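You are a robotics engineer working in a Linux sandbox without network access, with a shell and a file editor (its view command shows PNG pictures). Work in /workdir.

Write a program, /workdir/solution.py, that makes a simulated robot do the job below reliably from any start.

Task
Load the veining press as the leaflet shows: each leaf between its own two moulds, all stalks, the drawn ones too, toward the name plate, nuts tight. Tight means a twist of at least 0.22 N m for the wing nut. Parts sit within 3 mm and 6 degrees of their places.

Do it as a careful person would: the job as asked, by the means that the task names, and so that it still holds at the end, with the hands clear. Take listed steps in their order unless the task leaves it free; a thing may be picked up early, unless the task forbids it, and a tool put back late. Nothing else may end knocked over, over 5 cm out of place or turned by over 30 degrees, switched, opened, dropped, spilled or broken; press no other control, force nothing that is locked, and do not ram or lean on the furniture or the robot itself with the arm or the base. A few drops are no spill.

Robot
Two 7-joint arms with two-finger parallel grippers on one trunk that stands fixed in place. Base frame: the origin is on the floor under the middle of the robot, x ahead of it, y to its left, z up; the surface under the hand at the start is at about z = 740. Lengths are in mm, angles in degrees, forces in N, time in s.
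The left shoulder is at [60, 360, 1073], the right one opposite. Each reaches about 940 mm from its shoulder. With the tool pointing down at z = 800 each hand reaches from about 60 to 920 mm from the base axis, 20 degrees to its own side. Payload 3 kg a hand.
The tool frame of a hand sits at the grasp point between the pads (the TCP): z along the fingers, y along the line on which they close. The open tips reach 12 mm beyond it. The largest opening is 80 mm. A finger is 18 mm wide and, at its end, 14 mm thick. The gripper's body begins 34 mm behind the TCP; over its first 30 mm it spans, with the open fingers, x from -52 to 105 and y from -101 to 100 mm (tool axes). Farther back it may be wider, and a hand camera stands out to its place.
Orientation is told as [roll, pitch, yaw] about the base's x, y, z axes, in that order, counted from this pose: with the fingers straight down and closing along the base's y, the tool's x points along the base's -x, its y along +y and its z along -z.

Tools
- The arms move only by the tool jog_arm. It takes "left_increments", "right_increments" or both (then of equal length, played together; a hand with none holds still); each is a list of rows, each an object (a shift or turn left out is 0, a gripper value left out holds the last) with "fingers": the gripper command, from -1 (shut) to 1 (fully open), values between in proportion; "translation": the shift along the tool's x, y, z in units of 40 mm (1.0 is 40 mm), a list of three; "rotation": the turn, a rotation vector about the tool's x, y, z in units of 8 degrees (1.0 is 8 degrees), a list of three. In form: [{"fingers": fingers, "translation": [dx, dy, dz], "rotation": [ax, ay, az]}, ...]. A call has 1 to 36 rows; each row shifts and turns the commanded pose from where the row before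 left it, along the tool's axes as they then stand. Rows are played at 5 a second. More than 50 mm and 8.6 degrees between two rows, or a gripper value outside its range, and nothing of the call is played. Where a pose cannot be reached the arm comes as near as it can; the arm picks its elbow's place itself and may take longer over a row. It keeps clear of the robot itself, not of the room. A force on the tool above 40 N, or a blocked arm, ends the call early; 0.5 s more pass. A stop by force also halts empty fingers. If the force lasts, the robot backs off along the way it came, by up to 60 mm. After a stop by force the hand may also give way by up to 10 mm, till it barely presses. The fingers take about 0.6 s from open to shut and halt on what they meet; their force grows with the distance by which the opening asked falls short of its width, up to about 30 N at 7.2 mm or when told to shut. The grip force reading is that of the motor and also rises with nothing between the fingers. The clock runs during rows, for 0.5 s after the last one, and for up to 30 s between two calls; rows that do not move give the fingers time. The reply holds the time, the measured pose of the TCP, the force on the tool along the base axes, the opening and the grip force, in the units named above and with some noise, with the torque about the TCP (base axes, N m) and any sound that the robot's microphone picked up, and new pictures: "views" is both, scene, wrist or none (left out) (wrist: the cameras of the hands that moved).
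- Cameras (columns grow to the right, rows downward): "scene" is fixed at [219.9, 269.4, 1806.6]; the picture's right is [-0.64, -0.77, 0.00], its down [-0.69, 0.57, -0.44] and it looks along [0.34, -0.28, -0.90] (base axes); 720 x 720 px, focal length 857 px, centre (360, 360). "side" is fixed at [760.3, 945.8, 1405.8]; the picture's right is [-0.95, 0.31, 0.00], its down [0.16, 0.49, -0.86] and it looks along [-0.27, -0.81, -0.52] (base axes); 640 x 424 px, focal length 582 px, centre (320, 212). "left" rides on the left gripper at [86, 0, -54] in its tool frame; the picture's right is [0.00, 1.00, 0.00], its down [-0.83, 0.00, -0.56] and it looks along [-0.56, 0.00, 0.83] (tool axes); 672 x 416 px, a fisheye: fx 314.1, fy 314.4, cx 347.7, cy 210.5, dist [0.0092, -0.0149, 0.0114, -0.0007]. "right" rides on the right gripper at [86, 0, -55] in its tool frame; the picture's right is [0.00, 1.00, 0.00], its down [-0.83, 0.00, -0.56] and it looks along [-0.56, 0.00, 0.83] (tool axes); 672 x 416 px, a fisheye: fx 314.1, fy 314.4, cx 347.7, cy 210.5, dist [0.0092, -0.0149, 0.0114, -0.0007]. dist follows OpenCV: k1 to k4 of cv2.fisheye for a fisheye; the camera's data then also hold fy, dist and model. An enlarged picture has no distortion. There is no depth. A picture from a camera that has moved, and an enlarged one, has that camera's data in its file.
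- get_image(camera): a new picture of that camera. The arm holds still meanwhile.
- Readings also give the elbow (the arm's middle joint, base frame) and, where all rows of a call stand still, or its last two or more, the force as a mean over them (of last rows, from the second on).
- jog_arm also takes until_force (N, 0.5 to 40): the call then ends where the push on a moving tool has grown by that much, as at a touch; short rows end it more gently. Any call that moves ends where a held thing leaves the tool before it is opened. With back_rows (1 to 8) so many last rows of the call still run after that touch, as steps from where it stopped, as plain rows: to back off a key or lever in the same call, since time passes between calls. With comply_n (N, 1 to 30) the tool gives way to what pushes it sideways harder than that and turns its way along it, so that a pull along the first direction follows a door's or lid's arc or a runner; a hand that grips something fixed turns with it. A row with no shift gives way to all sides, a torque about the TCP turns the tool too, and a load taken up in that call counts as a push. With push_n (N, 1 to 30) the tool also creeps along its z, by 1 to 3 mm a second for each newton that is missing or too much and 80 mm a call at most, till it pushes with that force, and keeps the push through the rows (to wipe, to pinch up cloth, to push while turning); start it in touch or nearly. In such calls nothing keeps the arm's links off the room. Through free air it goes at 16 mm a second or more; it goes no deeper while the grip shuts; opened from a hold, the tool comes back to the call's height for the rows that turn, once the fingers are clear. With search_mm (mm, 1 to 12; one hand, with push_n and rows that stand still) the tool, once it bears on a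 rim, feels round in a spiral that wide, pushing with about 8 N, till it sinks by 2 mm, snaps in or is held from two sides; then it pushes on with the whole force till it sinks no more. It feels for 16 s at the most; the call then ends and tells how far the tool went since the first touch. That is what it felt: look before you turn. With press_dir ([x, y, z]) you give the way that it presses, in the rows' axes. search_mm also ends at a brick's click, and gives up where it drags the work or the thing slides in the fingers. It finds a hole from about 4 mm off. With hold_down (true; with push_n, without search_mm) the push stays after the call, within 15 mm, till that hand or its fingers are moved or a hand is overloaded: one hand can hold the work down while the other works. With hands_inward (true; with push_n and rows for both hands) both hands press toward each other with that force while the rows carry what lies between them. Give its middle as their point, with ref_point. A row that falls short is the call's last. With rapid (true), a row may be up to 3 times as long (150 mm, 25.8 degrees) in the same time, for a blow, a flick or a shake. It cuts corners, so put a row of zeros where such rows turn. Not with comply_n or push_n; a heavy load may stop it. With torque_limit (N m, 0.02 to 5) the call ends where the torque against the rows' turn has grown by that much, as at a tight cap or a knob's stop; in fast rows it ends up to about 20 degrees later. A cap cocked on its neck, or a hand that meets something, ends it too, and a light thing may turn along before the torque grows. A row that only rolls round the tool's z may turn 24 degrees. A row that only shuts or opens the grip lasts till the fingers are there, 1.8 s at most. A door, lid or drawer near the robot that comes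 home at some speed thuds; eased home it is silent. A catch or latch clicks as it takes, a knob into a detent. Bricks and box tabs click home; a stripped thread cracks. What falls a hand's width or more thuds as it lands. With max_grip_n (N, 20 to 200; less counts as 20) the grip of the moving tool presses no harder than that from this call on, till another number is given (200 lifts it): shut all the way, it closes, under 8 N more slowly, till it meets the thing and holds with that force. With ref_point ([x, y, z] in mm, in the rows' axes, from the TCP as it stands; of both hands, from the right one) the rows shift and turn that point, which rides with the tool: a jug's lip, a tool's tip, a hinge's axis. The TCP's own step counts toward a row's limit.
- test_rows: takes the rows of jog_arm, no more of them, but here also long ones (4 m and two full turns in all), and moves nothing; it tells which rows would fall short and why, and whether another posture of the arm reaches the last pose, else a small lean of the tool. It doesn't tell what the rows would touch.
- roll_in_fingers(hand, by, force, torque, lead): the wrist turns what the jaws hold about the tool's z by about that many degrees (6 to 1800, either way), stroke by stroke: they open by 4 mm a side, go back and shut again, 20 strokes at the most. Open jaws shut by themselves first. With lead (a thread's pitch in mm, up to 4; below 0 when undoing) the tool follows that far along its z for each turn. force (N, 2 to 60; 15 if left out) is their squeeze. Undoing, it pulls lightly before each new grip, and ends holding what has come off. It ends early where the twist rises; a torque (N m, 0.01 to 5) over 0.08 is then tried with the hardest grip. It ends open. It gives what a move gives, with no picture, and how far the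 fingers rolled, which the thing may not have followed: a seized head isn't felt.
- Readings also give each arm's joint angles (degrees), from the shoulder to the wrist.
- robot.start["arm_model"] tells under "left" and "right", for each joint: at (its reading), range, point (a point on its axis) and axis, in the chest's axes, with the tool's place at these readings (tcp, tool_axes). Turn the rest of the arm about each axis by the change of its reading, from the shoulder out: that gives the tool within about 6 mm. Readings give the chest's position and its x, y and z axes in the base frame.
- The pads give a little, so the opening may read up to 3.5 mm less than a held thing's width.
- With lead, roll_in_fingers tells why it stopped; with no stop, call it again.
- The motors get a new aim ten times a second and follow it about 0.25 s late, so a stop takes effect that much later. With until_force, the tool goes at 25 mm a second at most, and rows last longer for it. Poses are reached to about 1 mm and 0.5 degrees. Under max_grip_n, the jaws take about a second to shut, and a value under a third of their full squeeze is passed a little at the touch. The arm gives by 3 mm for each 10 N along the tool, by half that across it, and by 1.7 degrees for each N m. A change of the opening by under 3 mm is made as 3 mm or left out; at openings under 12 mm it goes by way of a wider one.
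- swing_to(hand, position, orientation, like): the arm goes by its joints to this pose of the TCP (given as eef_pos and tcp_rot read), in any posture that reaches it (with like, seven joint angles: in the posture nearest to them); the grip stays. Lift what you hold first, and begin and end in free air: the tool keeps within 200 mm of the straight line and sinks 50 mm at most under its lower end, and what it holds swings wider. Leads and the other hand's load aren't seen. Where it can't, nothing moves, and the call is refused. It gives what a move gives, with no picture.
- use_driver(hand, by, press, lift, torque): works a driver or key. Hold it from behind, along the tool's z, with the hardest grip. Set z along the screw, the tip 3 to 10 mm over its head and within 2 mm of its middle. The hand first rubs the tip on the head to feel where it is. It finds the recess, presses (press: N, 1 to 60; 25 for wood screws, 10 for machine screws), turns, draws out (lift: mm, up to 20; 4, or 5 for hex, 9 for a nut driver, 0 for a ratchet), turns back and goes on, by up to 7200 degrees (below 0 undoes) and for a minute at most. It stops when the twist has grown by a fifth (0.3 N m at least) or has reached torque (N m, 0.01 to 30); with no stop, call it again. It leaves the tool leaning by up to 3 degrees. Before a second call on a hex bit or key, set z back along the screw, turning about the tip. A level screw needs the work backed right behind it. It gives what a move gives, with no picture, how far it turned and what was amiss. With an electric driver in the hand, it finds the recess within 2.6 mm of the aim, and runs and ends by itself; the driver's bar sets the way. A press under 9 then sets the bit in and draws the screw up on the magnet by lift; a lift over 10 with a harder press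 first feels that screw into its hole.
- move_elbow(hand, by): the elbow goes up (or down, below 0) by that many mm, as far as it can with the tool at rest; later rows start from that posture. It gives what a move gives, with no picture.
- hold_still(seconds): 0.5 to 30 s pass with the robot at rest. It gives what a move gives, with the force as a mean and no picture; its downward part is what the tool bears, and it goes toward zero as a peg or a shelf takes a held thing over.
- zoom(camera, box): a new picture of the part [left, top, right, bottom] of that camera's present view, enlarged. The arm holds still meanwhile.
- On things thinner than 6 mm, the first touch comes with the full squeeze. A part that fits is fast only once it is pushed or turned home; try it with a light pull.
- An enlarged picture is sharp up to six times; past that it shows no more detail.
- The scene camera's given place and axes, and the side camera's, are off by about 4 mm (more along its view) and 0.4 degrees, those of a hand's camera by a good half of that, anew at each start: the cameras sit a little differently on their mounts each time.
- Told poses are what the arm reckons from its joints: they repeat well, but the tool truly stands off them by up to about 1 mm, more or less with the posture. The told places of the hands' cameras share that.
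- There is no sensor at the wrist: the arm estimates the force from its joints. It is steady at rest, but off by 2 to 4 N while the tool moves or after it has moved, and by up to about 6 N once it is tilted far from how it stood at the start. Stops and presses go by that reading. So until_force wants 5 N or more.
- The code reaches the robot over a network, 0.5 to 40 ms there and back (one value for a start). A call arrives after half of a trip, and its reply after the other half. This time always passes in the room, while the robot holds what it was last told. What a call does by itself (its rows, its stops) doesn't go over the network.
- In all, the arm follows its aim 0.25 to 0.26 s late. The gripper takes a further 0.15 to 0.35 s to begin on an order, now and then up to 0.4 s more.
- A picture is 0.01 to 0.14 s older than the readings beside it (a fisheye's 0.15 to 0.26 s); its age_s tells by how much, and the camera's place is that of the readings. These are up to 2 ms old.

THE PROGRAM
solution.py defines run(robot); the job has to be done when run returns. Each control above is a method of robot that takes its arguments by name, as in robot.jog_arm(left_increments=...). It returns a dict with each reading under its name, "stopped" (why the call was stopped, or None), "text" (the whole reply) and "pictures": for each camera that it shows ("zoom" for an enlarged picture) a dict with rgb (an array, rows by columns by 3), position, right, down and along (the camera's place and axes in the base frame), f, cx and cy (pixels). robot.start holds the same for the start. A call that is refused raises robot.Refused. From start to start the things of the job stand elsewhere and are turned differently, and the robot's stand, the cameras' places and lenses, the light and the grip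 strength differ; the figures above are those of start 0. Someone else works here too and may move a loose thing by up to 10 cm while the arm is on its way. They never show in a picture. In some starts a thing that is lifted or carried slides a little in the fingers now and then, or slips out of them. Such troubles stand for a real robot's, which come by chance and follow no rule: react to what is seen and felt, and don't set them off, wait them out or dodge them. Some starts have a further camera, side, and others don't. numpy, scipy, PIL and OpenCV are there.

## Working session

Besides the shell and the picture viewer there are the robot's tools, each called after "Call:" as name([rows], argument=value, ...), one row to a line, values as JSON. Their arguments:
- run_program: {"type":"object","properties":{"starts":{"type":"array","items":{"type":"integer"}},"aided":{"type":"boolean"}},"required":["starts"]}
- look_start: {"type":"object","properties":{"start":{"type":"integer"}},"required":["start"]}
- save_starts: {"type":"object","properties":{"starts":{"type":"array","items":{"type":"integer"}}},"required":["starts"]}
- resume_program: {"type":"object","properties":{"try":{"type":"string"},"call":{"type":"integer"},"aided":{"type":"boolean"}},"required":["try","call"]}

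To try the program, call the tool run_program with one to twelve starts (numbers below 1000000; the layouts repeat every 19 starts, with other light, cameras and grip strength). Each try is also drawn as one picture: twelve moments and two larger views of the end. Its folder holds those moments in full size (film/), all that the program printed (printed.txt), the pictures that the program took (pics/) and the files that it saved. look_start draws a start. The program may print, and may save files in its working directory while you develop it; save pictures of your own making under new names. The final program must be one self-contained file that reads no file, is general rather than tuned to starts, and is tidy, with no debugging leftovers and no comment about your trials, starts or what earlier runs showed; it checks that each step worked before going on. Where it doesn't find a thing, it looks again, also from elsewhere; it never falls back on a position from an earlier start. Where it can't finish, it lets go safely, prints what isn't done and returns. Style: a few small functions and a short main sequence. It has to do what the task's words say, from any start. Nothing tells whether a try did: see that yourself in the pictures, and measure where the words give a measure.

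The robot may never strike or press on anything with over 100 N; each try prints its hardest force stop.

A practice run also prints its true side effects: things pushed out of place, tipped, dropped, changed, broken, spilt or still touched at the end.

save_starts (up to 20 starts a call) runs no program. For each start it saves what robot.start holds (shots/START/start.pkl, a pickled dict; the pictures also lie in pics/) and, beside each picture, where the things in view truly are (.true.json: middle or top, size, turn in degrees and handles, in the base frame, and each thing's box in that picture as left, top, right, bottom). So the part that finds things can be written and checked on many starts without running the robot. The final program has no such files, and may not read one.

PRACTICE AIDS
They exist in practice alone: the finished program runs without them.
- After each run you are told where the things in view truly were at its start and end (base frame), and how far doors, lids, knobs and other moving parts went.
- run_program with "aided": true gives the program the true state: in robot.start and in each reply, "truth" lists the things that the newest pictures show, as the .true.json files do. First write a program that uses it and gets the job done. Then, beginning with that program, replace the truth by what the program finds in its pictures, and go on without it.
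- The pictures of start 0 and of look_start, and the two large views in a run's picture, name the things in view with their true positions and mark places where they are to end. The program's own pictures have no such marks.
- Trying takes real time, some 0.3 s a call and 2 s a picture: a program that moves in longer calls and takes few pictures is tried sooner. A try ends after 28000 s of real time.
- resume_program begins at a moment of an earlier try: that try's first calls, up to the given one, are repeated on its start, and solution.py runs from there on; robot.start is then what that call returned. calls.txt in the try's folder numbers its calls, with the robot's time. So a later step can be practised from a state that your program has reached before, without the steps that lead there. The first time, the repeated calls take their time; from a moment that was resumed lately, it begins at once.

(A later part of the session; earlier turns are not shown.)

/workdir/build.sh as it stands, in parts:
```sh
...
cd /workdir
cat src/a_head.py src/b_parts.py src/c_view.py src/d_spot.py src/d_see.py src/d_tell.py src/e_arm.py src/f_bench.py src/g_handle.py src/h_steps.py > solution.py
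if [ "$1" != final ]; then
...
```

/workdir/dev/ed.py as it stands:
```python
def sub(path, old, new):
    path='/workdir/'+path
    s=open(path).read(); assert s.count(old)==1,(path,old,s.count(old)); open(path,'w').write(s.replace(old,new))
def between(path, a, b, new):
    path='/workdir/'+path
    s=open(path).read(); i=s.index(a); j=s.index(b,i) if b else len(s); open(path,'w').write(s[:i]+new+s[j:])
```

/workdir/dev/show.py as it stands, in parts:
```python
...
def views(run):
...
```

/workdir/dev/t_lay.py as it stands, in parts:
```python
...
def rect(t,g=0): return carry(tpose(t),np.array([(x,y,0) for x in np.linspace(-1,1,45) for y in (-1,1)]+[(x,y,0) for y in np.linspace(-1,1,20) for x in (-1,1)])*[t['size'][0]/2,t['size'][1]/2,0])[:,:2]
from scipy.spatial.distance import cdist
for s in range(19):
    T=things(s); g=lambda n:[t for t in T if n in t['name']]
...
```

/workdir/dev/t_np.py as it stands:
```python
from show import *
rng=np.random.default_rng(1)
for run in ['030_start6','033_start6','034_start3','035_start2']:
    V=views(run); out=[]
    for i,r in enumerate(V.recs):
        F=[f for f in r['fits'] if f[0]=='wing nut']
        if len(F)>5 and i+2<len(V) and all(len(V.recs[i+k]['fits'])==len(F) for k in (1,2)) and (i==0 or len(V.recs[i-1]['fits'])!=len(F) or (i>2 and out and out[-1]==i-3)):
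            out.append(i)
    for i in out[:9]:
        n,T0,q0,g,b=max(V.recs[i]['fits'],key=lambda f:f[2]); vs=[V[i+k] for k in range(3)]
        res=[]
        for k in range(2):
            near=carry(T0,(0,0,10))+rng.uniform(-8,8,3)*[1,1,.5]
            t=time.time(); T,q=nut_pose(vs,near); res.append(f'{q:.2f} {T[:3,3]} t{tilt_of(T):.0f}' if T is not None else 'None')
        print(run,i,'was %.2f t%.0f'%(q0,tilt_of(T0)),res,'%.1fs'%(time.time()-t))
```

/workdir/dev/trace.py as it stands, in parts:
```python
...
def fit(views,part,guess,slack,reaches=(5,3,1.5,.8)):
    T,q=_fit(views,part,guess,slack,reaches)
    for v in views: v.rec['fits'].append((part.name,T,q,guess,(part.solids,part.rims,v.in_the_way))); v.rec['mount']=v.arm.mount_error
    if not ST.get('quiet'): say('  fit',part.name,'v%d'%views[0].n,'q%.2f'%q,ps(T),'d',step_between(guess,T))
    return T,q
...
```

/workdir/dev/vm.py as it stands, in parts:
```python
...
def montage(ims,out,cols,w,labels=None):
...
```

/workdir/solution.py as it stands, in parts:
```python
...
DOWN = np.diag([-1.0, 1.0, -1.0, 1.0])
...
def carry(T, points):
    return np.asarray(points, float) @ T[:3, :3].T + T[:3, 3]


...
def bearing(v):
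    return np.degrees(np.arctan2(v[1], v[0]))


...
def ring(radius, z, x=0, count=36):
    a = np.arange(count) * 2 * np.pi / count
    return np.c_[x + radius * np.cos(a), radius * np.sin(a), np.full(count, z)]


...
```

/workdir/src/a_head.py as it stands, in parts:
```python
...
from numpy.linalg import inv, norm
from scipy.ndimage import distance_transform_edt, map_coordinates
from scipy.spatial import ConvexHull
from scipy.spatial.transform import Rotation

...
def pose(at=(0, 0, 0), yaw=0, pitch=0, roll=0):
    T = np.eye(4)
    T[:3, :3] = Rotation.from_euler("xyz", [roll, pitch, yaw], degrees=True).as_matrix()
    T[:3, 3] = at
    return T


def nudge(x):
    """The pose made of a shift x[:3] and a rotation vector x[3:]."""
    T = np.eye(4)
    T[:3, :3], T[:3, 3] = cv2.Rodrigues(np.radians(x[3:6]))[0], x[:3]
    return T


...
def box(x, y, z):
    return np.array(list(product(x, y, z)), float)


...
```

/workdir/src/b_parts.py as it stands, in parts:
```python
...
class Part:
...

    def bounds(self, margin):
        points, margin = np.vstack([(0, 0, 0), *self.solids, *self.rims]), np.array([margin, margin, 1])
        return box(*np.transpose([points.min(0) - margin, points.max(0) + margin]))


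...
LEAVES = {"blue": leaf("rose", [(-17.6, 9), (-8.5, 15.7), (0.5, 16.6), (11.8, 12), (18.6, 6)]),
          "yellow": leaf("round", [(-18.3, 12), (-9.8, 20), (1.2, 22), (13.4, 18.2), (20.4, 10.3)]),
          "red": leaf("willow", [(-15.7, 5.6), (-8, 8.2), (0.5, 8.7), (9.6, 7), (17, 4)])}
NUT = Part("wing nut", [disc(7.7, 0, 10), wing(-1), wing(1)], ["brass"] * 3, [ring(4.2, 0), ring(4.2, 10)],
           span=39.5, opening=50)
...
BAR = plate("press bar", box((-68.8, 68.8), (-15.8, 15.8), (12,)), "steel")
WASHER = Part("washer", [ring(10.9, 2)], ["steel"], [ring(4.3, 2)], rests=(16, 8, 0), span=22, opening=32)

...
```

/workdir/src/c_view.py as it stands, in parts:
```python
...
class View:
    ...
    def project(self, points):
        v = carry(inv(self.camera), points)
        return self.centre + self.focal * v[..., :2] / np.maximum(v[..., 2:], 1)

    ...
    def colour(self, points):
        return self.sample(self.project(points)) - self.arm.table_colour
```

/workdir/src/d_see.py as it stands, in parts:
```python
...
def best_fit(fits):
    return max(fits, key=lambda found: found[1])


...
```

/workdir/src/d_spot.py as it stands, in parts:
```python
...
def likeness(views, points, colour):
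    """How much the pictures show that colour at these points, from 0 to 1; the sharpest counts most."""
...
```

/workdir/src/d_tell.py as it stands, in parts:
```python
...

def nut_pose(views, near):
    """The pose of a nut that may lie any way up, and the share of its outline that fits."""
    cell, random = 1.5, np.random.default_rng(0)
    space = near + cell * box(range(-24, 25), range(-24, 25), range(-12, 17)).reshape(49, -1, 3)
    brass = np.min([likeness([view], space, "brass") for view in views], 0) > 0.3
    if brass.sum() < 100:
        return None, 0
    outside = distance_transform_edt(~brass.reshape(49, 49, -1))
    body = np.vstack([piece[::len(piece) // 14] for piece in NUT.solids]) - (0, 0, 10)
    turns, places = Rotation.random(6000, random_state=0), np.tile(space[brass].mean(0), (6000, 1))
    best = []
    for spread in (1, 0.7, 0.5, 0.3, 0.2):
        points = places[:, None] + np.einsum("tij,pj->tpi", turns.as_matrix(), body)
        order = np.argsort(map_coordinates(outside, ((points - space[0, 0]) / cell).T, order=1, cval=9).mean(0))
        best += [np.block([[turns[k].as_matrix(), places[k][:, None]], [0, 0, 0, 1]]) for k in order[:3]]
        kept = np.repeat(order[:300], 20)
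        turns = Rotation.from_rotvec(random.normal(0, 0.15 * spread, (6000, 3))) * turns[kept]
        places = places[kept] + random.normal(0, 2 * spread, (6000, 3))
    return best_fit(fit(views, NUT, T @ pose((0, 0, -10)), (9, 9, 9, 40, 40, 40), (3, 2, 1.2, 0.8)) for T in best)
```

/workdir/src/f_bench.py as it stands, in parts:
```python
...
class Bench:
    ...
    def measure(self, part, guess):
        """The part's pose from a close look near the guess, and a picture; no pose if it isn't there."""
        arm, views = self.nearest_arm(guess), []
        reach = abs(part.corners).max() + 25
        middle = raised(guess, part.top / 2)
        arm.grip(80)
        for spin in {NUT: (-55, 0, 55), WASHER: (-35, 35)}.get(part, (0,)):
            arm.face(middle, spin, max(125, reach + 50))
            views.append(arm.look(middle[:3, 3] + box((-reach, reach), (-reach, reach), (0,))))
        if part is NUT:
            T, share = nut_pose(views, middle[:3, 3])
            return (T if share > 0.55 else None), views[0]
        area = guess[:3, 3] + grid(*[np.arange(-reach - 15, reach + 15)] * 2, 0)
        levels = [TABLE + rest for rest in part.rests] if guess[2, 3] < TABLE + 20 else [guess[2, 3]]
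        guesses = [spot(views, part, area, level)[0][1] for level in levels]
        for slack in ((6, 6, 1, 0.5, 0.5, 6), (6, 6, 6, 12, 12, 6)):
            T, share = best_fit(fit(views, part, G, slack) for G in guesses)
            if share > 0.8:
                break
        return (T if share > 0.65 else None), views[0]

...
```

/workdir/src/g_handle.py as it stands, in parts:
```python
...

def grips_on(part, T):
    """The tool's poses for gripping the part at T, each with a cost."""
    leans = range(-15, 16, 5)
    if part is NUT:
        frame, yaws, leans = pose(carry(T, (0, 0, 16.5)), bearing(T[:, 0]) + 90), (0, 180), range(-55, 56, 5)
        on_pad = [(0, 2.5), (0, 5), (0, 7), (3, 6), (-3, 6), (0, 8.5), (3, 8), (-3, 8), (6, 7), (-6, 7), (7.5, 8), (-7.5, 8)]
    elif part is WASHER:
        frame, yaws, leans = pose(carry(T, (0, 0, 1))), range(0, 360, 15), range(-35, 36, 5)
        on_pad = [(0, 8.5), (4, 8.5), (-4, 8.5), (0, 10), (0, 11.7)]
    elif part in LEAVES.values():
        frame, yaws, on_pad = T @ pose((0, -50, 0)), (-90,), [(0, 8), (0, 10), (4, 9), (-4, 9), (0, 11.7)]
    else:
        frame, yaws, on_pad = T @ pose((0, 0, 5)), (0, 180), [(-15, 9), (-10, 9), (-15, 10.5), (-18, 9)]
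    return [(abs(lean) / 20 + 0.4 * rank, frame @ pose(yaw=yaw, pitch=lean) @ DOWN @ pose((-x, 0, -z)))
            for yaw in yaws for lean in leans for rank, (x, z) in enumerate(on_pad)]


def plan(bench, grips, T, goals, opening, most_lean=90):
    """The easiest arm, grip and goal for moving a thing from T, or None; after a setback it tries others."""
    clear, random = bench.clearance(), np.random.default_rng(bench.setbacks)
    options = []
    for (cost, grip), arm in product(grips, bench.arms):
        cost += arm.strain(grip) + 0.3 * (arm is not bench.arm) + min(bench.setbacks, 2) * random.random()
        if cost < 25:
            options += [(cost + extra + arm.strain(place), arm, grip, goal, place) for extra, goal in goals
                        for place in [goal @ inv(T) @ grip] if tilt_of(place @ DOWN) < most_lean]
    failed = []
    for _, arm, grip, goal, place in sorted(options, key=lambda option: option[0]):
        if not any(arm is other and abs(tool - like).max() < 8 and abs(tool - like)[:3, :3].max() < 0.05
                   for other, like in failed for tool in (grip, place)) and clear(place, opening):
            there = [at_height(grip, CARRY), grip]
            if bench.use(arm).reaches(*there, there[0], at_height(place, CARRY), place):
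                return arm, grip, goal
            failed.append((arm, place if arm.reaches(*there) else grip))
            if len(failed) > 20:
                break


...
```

View /tmp/a.png

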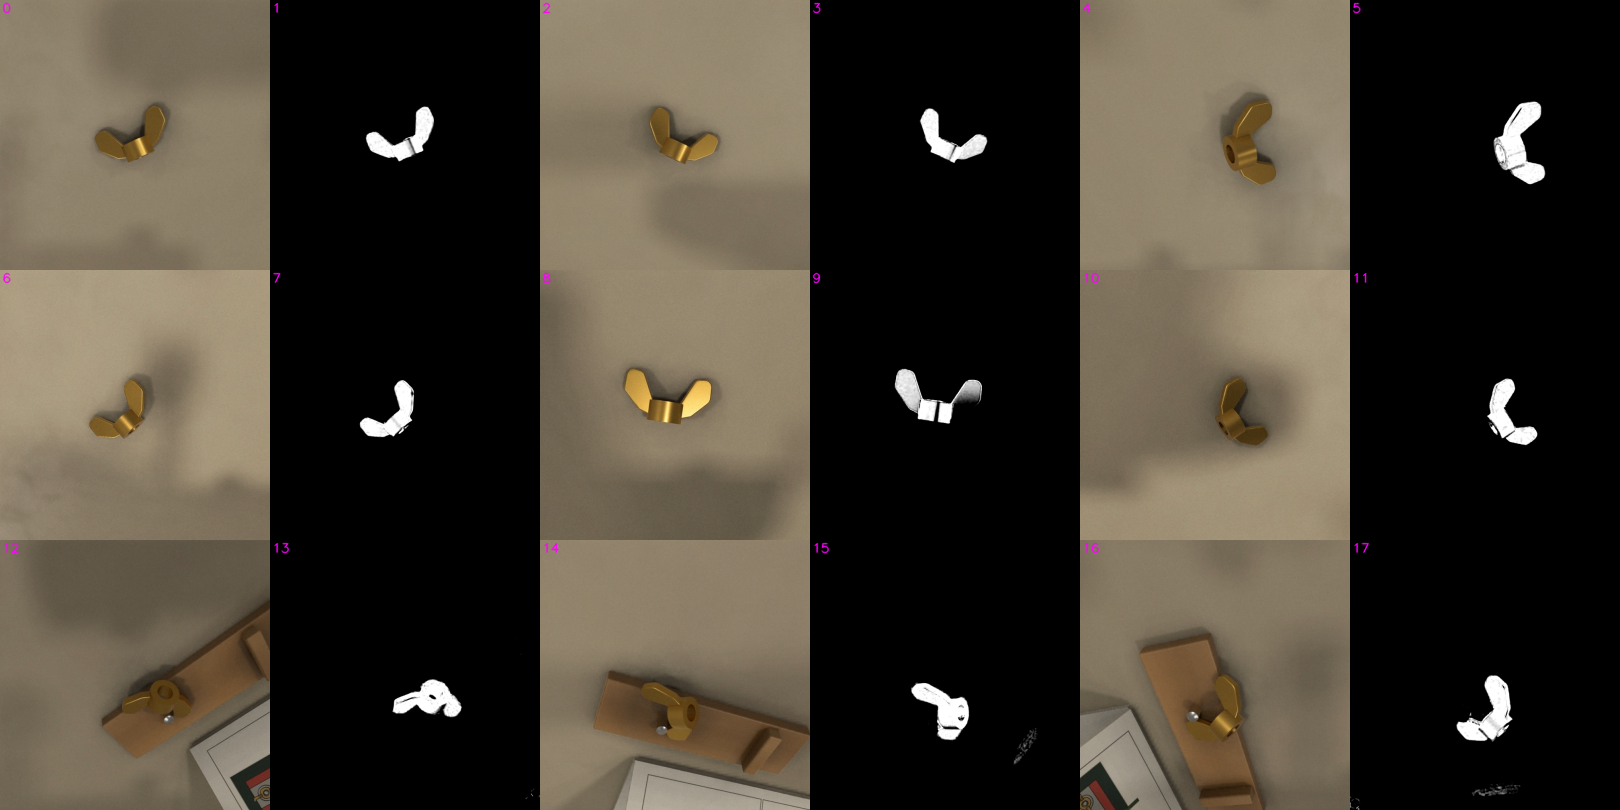

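```bash
cd /workdir/dev; python - <<'EOF'
from ed import *
between('src/d_tell.py','def nut_pose',None,'''def nut_pose(views, near):
    """The pose of a nut that may lie any way up, and the share of its outline that fits."""
    space = near + 1.5 * box(range(-24, 25), range(-24, 25), range(-12, 17)).reshape(49, -1, 3)
    brass = space[np.min([likeness([view], space, "brass") for view in views], 0) > 0.2]
    if len(brass) < 100:
        return None, 0
    body = np.vstack([0.85 * piece[::len(piece) // 14] + 0.15 * piece.mean(0) for piece in NUT.solids]) - (0, 0, 10)
    random, to_brass, to_body = np.random.default_rng(0), KDTree(brass).query, KDTree(body).query
    turns, places = Rotation.random(2000, random_state=0), np.tile(brass.mean(0), (2000, 1))
    some, best = random.choice(brass, 100), []
    for spread in (1, 0.7, 0.5, 0.3):
        R, at = turns.as_matrix(), places[:, None]
        order = np.argsort(to_brass(at + body @ R.transpose(0, 2, 1))[0].mean(1) + to_body((some - at) @ R)[0].mean(1))
        best += [np.block([[R[k], at[k].T], [0, 0, 0, 1]]) for k in order[:4]]
        kept = np.repeat(order[:100], 20)
        turns = Rotation.from_rotvec(random.normal(0, 0.15 * spread, (2000, 3))) * turns[kept]
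        places = places[kept] + random.normal(0, 2 * spread, (2000, 3))
    return best_fit(fit(views, NUT, T @ pose((0, 0, -10)), (9, 9, 9, 40, 40, 40), (3, 2, 1.2, 0.8)) for T in best)
''')
sub('src/a_head.py','from scipy.ndimage import distance_transform_edt, map_coordinates\nfrom scipy.spatial import ConvexHull','from scipy.spatial import ConvexHull, KDTree')
EOF
python t_np.py | cut -c1-130
```

```text
030_start6 13 was 1.00 t0 ['0.99 [761.55 293.91 747.55] t0', '0.99 [761.55 293.91 747.55] t0'] 1.7s
030_start6 28 was 0.97 t0 ['0.96 [562.78  60.71 835.02] t0', '0.47 [565.55  71.2  848.37] t96'] 1.6s
030_start6 38 was 0.96 t0 ['0.96 [562.55  60.67 833.62] t0', '0.96 [562.55  60.67 833.62] t0'] 1.6s
030_start6 47 was 0.96 t0 ['0.96 [562.66  60.78 832.5 ] t0', '0.96 [562.66  60.78 832.5 ] t0'] 1.4s
030_start6 58 was 0.95 t0 ['0.95 [561.86  62.74 830.96] t0', '0.95 [561.86  62.74 830.96] t0'] 1.5s
030_start6 61 was 1.00 t0 ['0.99 [ 765.9  -145.31  747.41] t0', '0.99 [ 765.91 -145.3   747.4 ] t0'] 1.6s
030_start6 71 was 0.95 t0 ['0.95 [563.83  58.46 830.38] t0', '0.95 [563.83  58.46 830.38] t0'] 1.4s
030_start6 74 was 0.96 t0 ['0.53 [537.91 155.64 838.33] t72', '0.56 [539.31 168.52 844.86] t89'] 1.5s
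030_start6 83 was 0.98 t0 ['0.98 [540.19 159.84 834.62] t0', '0.98 [540.19 159.85 834.62] t0'] 1.5s
033_start6 6 was 0.98 t0 ['0.98 [761.76 294.03 747.55] t0', '0.98 [761.77 294.02 747.55] t0'] 1.5s
033_start6 13 was 1.00 t0 ['0.99 [ 766.01 -145.46  747.21] t0', '0.99 [ 766.01 -145.45  747.2 ] t0'] 1.5s
033_start6 20 was 0.94 t0 ['0.94 [562.62  60.83 830.53] t0', '0.94 [562.63  60.83 830.53] t0'] 1.5s
033_start6 23 was 0.96 t0 ['0.96 [528.57 158.98 830.19] t0', '0.96 [528.56 158.98 830.19] t0'] 1.5s
034_start3 34 was 0.99 t0 ['0.99 [816.56 305.04 748.24] t1', '0.99 [816.56 305.04 748.24] t1'] 1.6s
034_start3 41 was 0.89 t117 ['0.88 [796.74 -86.48 759.48] t117', '0.87 [796.8  -86.42 759.36] t116'] 1.5s
034_start3 52 was 0.86 t117 ['0.86 [796.8  -86.38 759.4 ] t116', '0.86 [796.79 -86.4  759.44] t116'] 1.5s
034_start3 63 was 0.87 t117 ['0.90 [796.83 -86.5  759.52] t117', '0.90 [797.18 -86.1  758.94] t115'] 1.5s
034_start3 74 was 0.85 t116 ['0.85 [797.   -86.35 759.28] t116', '0.85 [796.98 -86.32 759.22] t116'] 1.5s
034_start3 85 was 0.87 t117 ['0.87 [796.72 -86.4  759.53] t116', '0.87 [796.7  -86.43 759.58] t117'] 1.6s
034_start3 97 was 0.85 t116 ['0.86 [796.9  -86.41 759.61] t117', '0.86 [796.9  -86.4  759.59] t117'] 1.6s
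034_start3 102 was 0.46 t71 ['0.89 [ 509.46 -111.49  751.17] t113', '0.53 [ 504.23 -109.92  757.91] t147'] 1.6s
035_start2 69 was 0.96 t1 ['0.96 [ 860.51 -106.63  746.91] t2', '0.96 [ 860.41 -106.6   746.94] t1'] 1.6s
035_start2 74 was 0.92 t0 ['0.93 [435.74 -89.62 738.55] t0', '0.92 [435.76 -89.65 738.56] t0'] 1.5s
035_start2 81 was 0.90 t152 ['0.52 [851.89 286.54 747.  ] t78', '0.53 [849.91 291.22 747.6 ] t76'] 1.6s
035_start2 86 was 0.49 t65 ['0.81 [631.47 449.61 751.43] t114', '0.80 [631.68 449.59 751.04] t113'] 1.7s
035_start2 97 was 0.48 t82 ['0.51 [625.75 436.85 741.7 ] t84', '0.44 [619.85 437.07 746.  ] t79'] 1.5s
035_start2 113 was 0.47 t77 ['0.47 [619.68 436.86 746.01] t78', '0.47 [631.06 449.99 751.3 ] t79'] 1.6s
035_start2 116 was 0.41 t61 ['0.40 [630.79 442.84 752.63] t97', '0.45 [631.24 448.87 750.64] t74'] 1.5s
035_start2 129 was 0.47 t81 ['0.46 [627.29 450.96 744.48] t50', '0.50 [618.33 436.26 746.62] t79'] 1.5s
035_start2 132 was 0.41 t69 ['0.44 [631.58 448.16 751.3 ] t82', '0.46 [631.33 445.88 753.06] t84'] 1.5s
```

```bash
cd /workdir/dev; python - <<'EOF'
from ed import *
between('src/d_tell.py','def nut_pose',None,'''def mismatch(view, bodies, brass):
    """For each of many sets of points, how far it lies in the picture from these brass points, and they from it."""
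    bodies, brass = view.project(bodies).astype(np.float32), view.project(brass).astype(np.float32)
    gaps = abs((bodies @ [1, 1j]).astype(np.complex64)[..., None] - (brass[::len(brass) // 40] @ [1, 1j]).astype(np.complex64))
    return KDTree(brass).query(bodies)[0].mean(1) + gaps.min(1).mean(1)


def nut_pose(views, near):
    """The pose of a nut that may lie any way up, and the share of its outline that fits."""
    space = near + 1.5 * box(range(-24, 25), range(-24, 25), range(-12, 17)).reshape(49, -1, 3)
    brass = space[np.min([likeness([view], space, "brass") for view in views], 0) > 0.2]
    if len(brass) < 100:
        return None, 0
    body = np.vstack([0.8 * piece[::len(piece) // 14] + 0.2 * piece.mean(0) for piece in NUT.solids]) - (0, 0, 10)
    random = np.random.default_rng(0)
    turns, places = Rotation.random(2000, random_state=0), np.tile(brass.mean(0), (2000, 1))
    for count, spread in ((100, 1), (100, 1), (50, 0.6), (50, 0.6), (25, 0.3), (12, 0)):
        bodies = places[:, None] + body @ turns.as_matrix().transpose(0, 2, 1)
        costs = sum(mismatch(view, bodies, brass) for view in views).reshape(-1, 10)
        best = 10 * np.arange(len(costs)) + costs.argmin(1)
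        kept = np.repeat(best[np.argsort(costs.min(1))[:count]], 10)
        noise = spread * random.normal(0, 1, (len(kept), 6)) * (np.arange(len(kept)) % 10 > 0)[:, None]
        turns, places = Rotation.from_rotvec(0.15 * noise[:, :3]) * turns[kept], places[kept] + 1.5 * noise[:, 3:]
    guesses = [nudge(x) @ pose((0, 0, -10)) for x in np.c_[places, turns.as_rotvec(degrees=True)][::10]]
    return best_fit(fit(views, NUT, T, (9, 9, 9, 40, 40, 40), (3, 2, 1.2, 0.8)) for T in guesses)
''')
EOF
python t_np.py | cut -c1-130
```

```text
030_start6 13 was 1.00 t0 ['0.99 [761.54 293.91 747.56] t0', '0.99 [761.55 293.91 747.56] t0'] 1.2s
030_start6 28 was 0.97 t0 ['0.96 [562.78  60.7  835.02] t0', '0.96 [562.78  60.71 835.01] t0'] 1.1s
030_start6 38 was 0.96 t0 ['0.96 [562.55  60.67 833.62] t0', '0.96 [562.55  60.67 833.62] t0'] 1.1s
030_start6 47 was 0.96 t0 ['0.96 [562.65  60.78 832.5 ] t0', '0.96 [562.65  60.78 832.51] t0'] 1.1s
030_start6 58 was 0.95 t0 ['0.95 [561.86  62.74 830.96] t0', '0.95 [561.86  62.74 830.96] t0'] 1.1s
030_start6 61 was 1.00 t0 ['0.99 [ 765.91 -145.29  747.4 ] t0', '0.99 [ 765.9  -145.3   747.41] t0'] 1.2s
030_start6 71 was 0.95 t0 ['0.95 [563.82  58.47 830.39] t0', '0.95 [563.83  58.47 830.38] t0'] 1.1s
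030_start6 74 was 0.96 t0 ['0.96 [540.28 159.78 834.49] t0', '0.96 [540.28 159.78 834.49] t0'] 1.1s
030_start6 83 was 0.98 t0 ['0.98 [540.15 159.76 834.64] t1', '0.98 [540.18 159.84 834.63] t0'] 1.1s
033_start6 6 was 0.98 t0 ['0.98 [761.76 294.03 747.55] t0', '0.98 [761.77 294.02 747.54] t0'] 1.2s
033_start6 13 was 1.00 t0 ['0.99 [ 766.01 -145.45  747.2 ] t0', '0.99 [ 766.01 -145.45  747.2 ] t0'] 1.2s
033_start6 20 was 0.94 t0 ['0.94 [562.62  60.83 830.54] t0', '0.94 [562.64  60.83 830.53] t0'] 1.1s
033_start6 23 was 0.96 t0 ['0.96 [528.56 158.98 830.19] t0', '0.96 [528.56 158.98 830.19] t0'] 1.1s
034_start3 34 was 0.99 t0 ['0.99 [816.56 305.04 748.24] t1', '0.99 [816.56 305.04 748.24] t1'] 1.2s
034_start3 41 was 0.89 t117 ['0.88 [796.79 -86.44 759.41] t116', '0.88 [796.93 -86.32 759.33] t116'] 1.2s
034_start3 52 was 0.86 t117 ['0.85 [796.77 -86.43 759.45] t116', '0.85 [796.77 -86.42 759.45] t116'] 1.2s
034_start3 63 was 0.87 t117 ['0.87 [796.87 -86.45 759.47] t117', '0.87 [796.87 -86.45 759.47] t117'] 1.1s
034_start3 74 was 0.85 t116 ['0.87 [796.99 -86.39 759.32] t118', '0.88 [797.25 -86.03 758.76] t114'] 1.2s
034_start3 85 was 0.87 t117 ['0.88 [796.68 -86.44 759.6 ] t117', '0.88 [796.69 -86.43 759.59] t117'] 1.2s
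034_start3 97 was 0.85 t116 ['0.86 [796.89 -86.41 759.61] t117', '0.88 [797.03 -86.28 759.55] t116'] 1.1s
034_start3 102 was 0.46 t71 ['0.90 [ 509.42 -111.57  751.65] t115', '0.89 [ 509.48 -111.48  751.2 ] t113'] 1.2s
035_start2 69 was 0.96 t1 ['0.96 [ 860.41 -106.59  746.94] t1', '0.96 [ 860.43 -106.6   746.93] t1'] 1.2s
035_start2 74 was 0.92 t0 ['0.92 [435.8  -89.66 738.54] t0', '0.92 [435.79 -89.66 738.55] t0'] 1.1s
035_start2 81 was 0.90 t152 ['0.93 [847.64 281.51 760.27] t152', '0.93 [847.62 281.49 760.29] t152'] 1.2s
035_start2 86 was 0.49 t65 ['0.80 [631.69 449.59 751.03] t113', '0.81 [631.72 449.61 750.84] t112'] 1.2s
035_start2 97 was 0.48 t82 ['0.83 [631.87 449.51 751.06] t113', '0.41 [618.92 434.94 743.25] t72'] 1.1s
035_start2 113 was 0.47 t77 ['0.81 [631.75 449.21 751.29] t114', '0.46 [630.67 449.52 753.18] t80'] 1.2s
035_start2 116 was 0.41 t61 ['0.40 [624.42 439.23 751.41] t94', '0.46 [631.   448.94 751.3 ] t80'] 1.1s
035_start2 129 was 0.47 t81 ['0.45 [630.08 451.15 747.74] t69', '0.55 [617.57 436.12 743.46] t72'] 1.2s
035_start2 132 was 0.41 t69 ['0.43 [632.22 450.24 749.95] t85', '0.46 [625.58 440.06 748.08] t82'] 1.1s
```

```bash
cd /workdir/dev; cat > t_np3.py <<'EOF'
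from show import *
ims=[]
for run,i in [('035_start2',116),('035_start2',129),('035_start2',81),('033_start6',20)]:
    V=views(run); vs=[V[i+k] for k in range(3)]
    for v in vs:
        c=v.image-v.arm.table_colour
        tint=np.array([.2,.64]); seen=c[...,:2]
        def L(tint,sp):
            tint=np.array(tint); s=np.clip(seen@tint/norm(tint)**2,.72,1.15); off=norm(seen-s[...,None]*tint,axis=2); return np.clip(1.3*(1-off/sp),0,1)
        a,b=L((.3,.76),.22),L((.2,.66),.25)
        ims.append(v.rgb); ims.append(np.uint8(np.dstack([a>.2,b>.2,b>.2])*255))
montage(ims,'/tmp/a.png',6,270,list(range(len(ims))))
EOF
python t_np3.py
```

```text
(no output)
```

View /tmp/a.png

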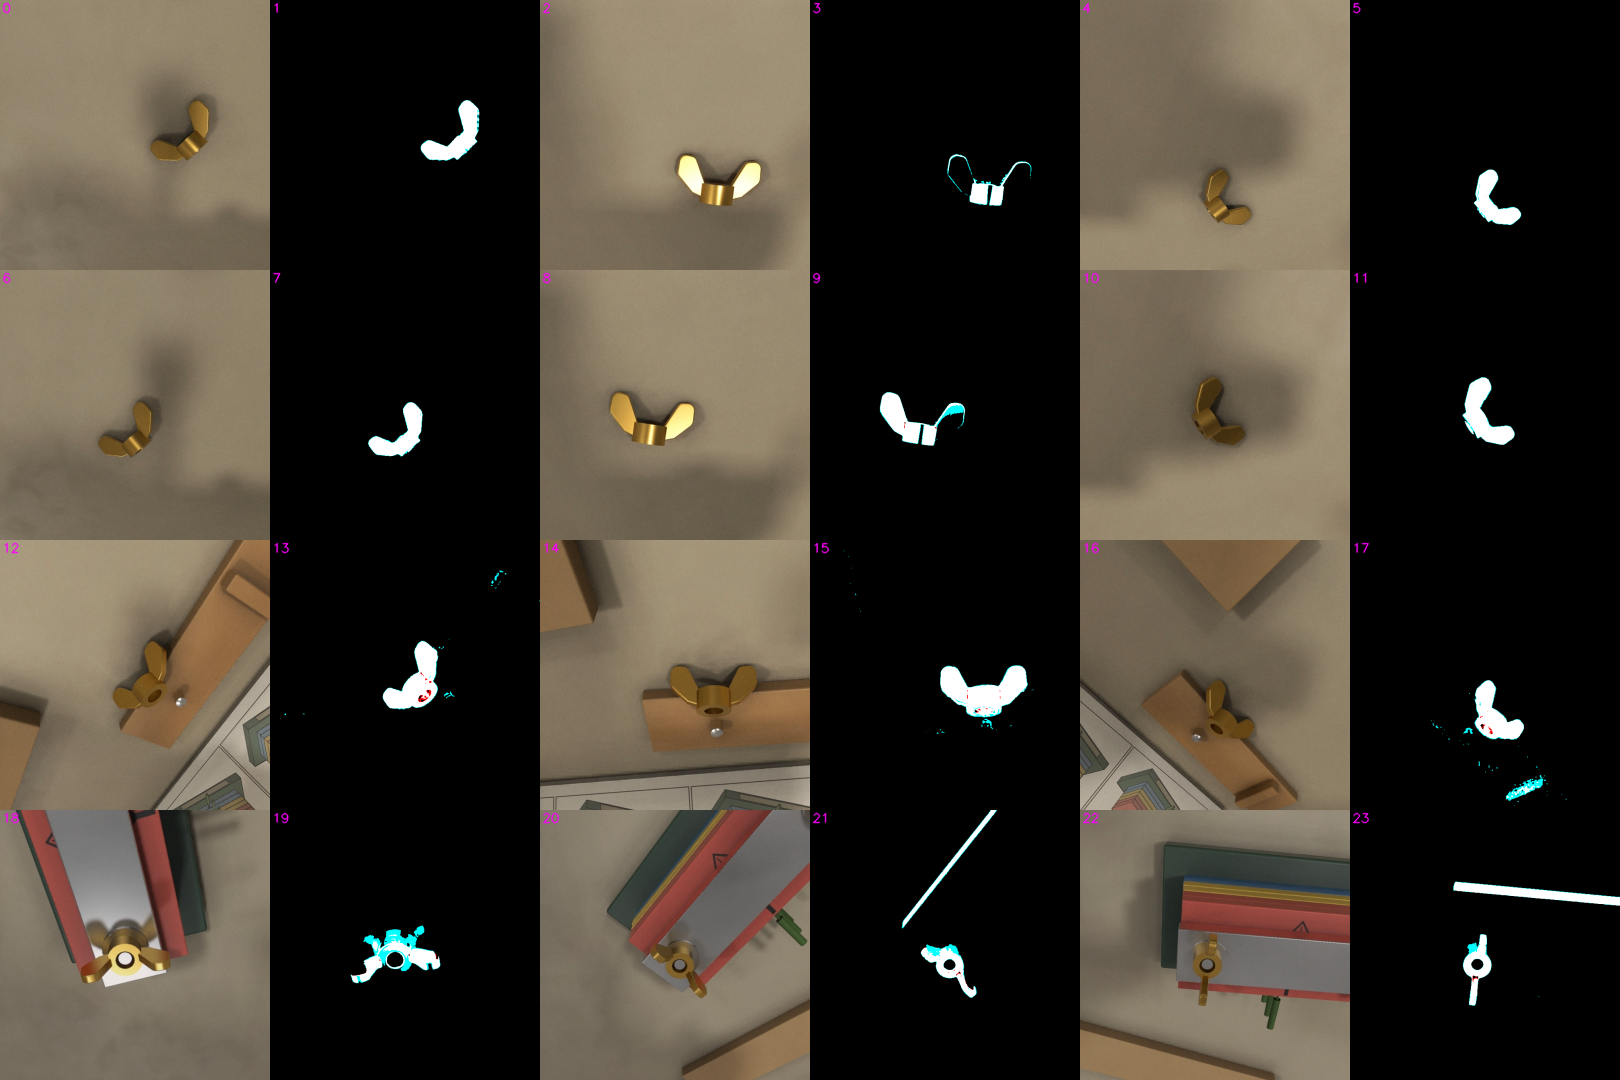

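```bash
cd /workdir/dev; python - <<'EOF'
from ed import *
sub('src/d_tell.py','''    brass = space[np.min([likeness([view], space, "brass") for view in views], 0) > 0.2]
''','''    tinted = np.array([likeness([view], space, "brass") > 0.2 for view in views])
    glaring = np.array([view.colour(space)[..., 2] > 0.2 for view in views])
    brass = space[(tinted | glaring).all(0) & (tinted.sum(0) > 1)]
''')
sub('src/d_tell.py','''    bodies, brass = view.project(bodies).astype(np.float32), view.project(brass).astype(np.float32)
    gaps = abs((bodies @ [1, 1j]).astype(np.complex64)[..., None] - (brass[::len(brass) // 40] @ [1, 1j]).astype(np.complex64))
''','''    bodies, brass = view.project(bodies), view.project(brass)
    gaps = cdist(bodies.reshape(-1, 2), brass[::len(brass) // 40]).reshape(*bodies.shape[:2], -1)
''')
sub('src/a_head.py','from scipy.spatial.transform','from scipy.spatial.distance import cdist\nfrom scipy.spatial.transform')
EOF
python t_np.py | awk '{print $1,$2,$6,$(NF)}{for(i=7;i<=NF;i++) if($i ~ /^.?.0\.[0-9][0-9]$/) print "   ",$i}' | paste - - | cut -c1-60 | column -c 160
```

```text
bash: column: command not found
```

```bash
cd /workdir/dev; sed -i "s/res.append(f'{q:.2f} {T\[:3,3\]} t{tilt_of(T):.0f}'/res.append(f'{q:.2f} t{tilt_of(T):.0f}'/; s/print(run,i,'was %.2f t%.0f'%(q0,tilt_of(T0)),res,'%.1fs'%(time.time()-t))/print(i,*res,end=' | ')/; s/out\[:9\]/out[:14]/" t_np.py; python t_np.py
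```

```text
13 0.99 t0 0.99 t0 | 28 0.96 t0 0.96 t0 | 38 0.96 t0 0.96 t0 | 47 0.96 t0 0.96 t0 | 58 0.96 t0 0.95 t0 | 61 0.99 t0 0.99 t0 | 71 0.95 t0 0.95 t0 | 74 0.96 t0 0.96 t0 | 83 0.98 t0 0.98 t0 | 92 0.96 t0 0.95 t0 | 101 0.97 t0 0.97 t0 | 6 0.98 t0 0.98 t0 | 13 0.99 t0 0.99 t0 | 20 0.94 t0 0.94 t0 | 23 0.96 t0 0.96 t0 | 34 0.99 t1 0.99 t1 | 41 0.88 t116 0.88 t116 | 52 0.88 t117 0.85 t116 | 63 0.87 t117 0.87 t116 | 74 0.85 t116 0.85 t116 | 85 0.88 t117 0.88 t117 | 97 0.87 t114 0.87 t117 | 102 0.90 t115 0.89 t115 | 69 0.96 t1 0.96 t1 | 74 0.92 t0 0.92 t0 | 81 0.66 t157 0.93 t152 | 86 0.81 t114 0.81 t114 | 97 0.82 t113 0.82 t113 | 113 0.63 t143 0.81 t114 | 116 0.79 t115 0.76 t114 | 129 0.84 t113 0.80 t112 | 132 0.61 t146 0.74 t114 | 144 0.80 t113 0.78 t119 | 160 0.83 t112 0.83 t112 | 163 0.78 t115 0.82 t117 | 
```

```bash
cd /workdir/dev; python - <<'EOF'
from ed import *
sub('src/d_tell.py','''    guesses = [nudge(x) @ pose((0, 0, -10)) for x in np.c_[places, turns.as_rotvec(degrees=True)][::10]]
    return best_fit(fit(views, NUT, T, (9, 9, 9, 40, 40, 40), (3, 2, 1.2, 0.8)) for T in guesses)
''','''    middles = [nudge(x) for x in np.c_[places, turns.as_rotvec(degrees=True)][::10]]
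    for _ in range(2):
        T, share = best_fit(fit(views, NUT, middle @ pose((0, 0, -10)), (9, 9, 9, 40, 40, 40), (3, 2, 1.2, 0.8))
                            for middle in middles)
        middles = [T @ pose((0, 0, 10), roll=roll) for roll in range(-45, 46, 15)]
    return T, share
''')
sub('src/f_bench.py','(T if share > 0.55 else None), views[0]','(T if share > 0.65 else None), views[0]')
sub('src/b_parts.py','ring(10.9, 2)','ring(11.05, 2)')
sub('src/b_parts.py','''    def bounds(self, margin):''','''    def lowest(self, T):
        return min(carry(T, self.corners)[:, 2].min(), T[2, 3])

    def bounds(self, margin):''')
between('src/g_handle.py','def grips_on','def plan','''def grips_on(part, T):
    """The tool's poses for gripping the part at T, each with a cost."""
    leans = range(-15, 16, 5)
    if part is NUT:
        frame, yaws, leans = pose(carry(T, (0, 0, 16.5)), bearing(T[:, 0]) + 90), (0, 180), range(-55, 56, 5)
        on_pad = [(0, 2.5), (0, 5), (0, 7), (3, 6), (0, 8.5), (3, 8), (6, 7), (7.5, 8), (3, 9.5), (7.5, 9)]
    elif part is WASHER:
        frame, yaws, leans = pose(carry(T, (0, 0, 1))), range(0, 360, 15), range(-25, 26, 5)
        on_pad = [(5, 9), (5, 10), (0, 11.7)]
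    elif part in LEAVES.values():
        frame, yaws, on_pad = T @ pose((0, -50, 0)), (-90,), [(0, 8), (0, 10), (10, 9), (0, 11.7)]
    else:
        frame, yaws, on_pad = T @ pose((0, 0, 5)), (0, 180), [(0, 9), (0, 10.5)]
    beside = (-15, -10, -18) if part.rims == BAR.rims else (0,)
    return [(abs(lean) / 20 + 0.4 * rank, frame @ pose(yaw=yaw, pitch=lean) @ DOWN @ pose((x * np.clip(lean / 25, -1, 1), 0, -z)))
            for yaw in yaws for lean in leans for rank, (x, z) in enumerate(on_pad)]


''')
EOF
git -C /workdir status 2>/dev/null | head -1; grep -n "on_pad" ../runs/035_start2/solution.py
```

```text
801:        on_pad = [(0, 2.5), (0, 5), (0, 7), (3, 6), (-3, 6), (0, 8.5), (3, 8), (-3, 8), (6, 7), (-6, 7), (7.5, 8), (-7.5, 8)]
804:        on_pad = [(0, 8.5), (4, 8.5), (-4, 8.5), (0, 10), (0, 11.7)]
806:        frame, yaws, on_pad = T @ pose((0, -50, 0)), (-90,), [(0, 8), (0, 10), (4, 9), (-4, 9), (0, 11.7)]
808:        frame, yaws, on_pad = T @ pose((0, 0, 5)), (0, 180), [(-15, 9), (-10, 9), (-15, 10.5), (-18, 9)]
810:            for yaw in yaws for lean in leans for rank, (x, z) in enumerate(on_pad)]
```

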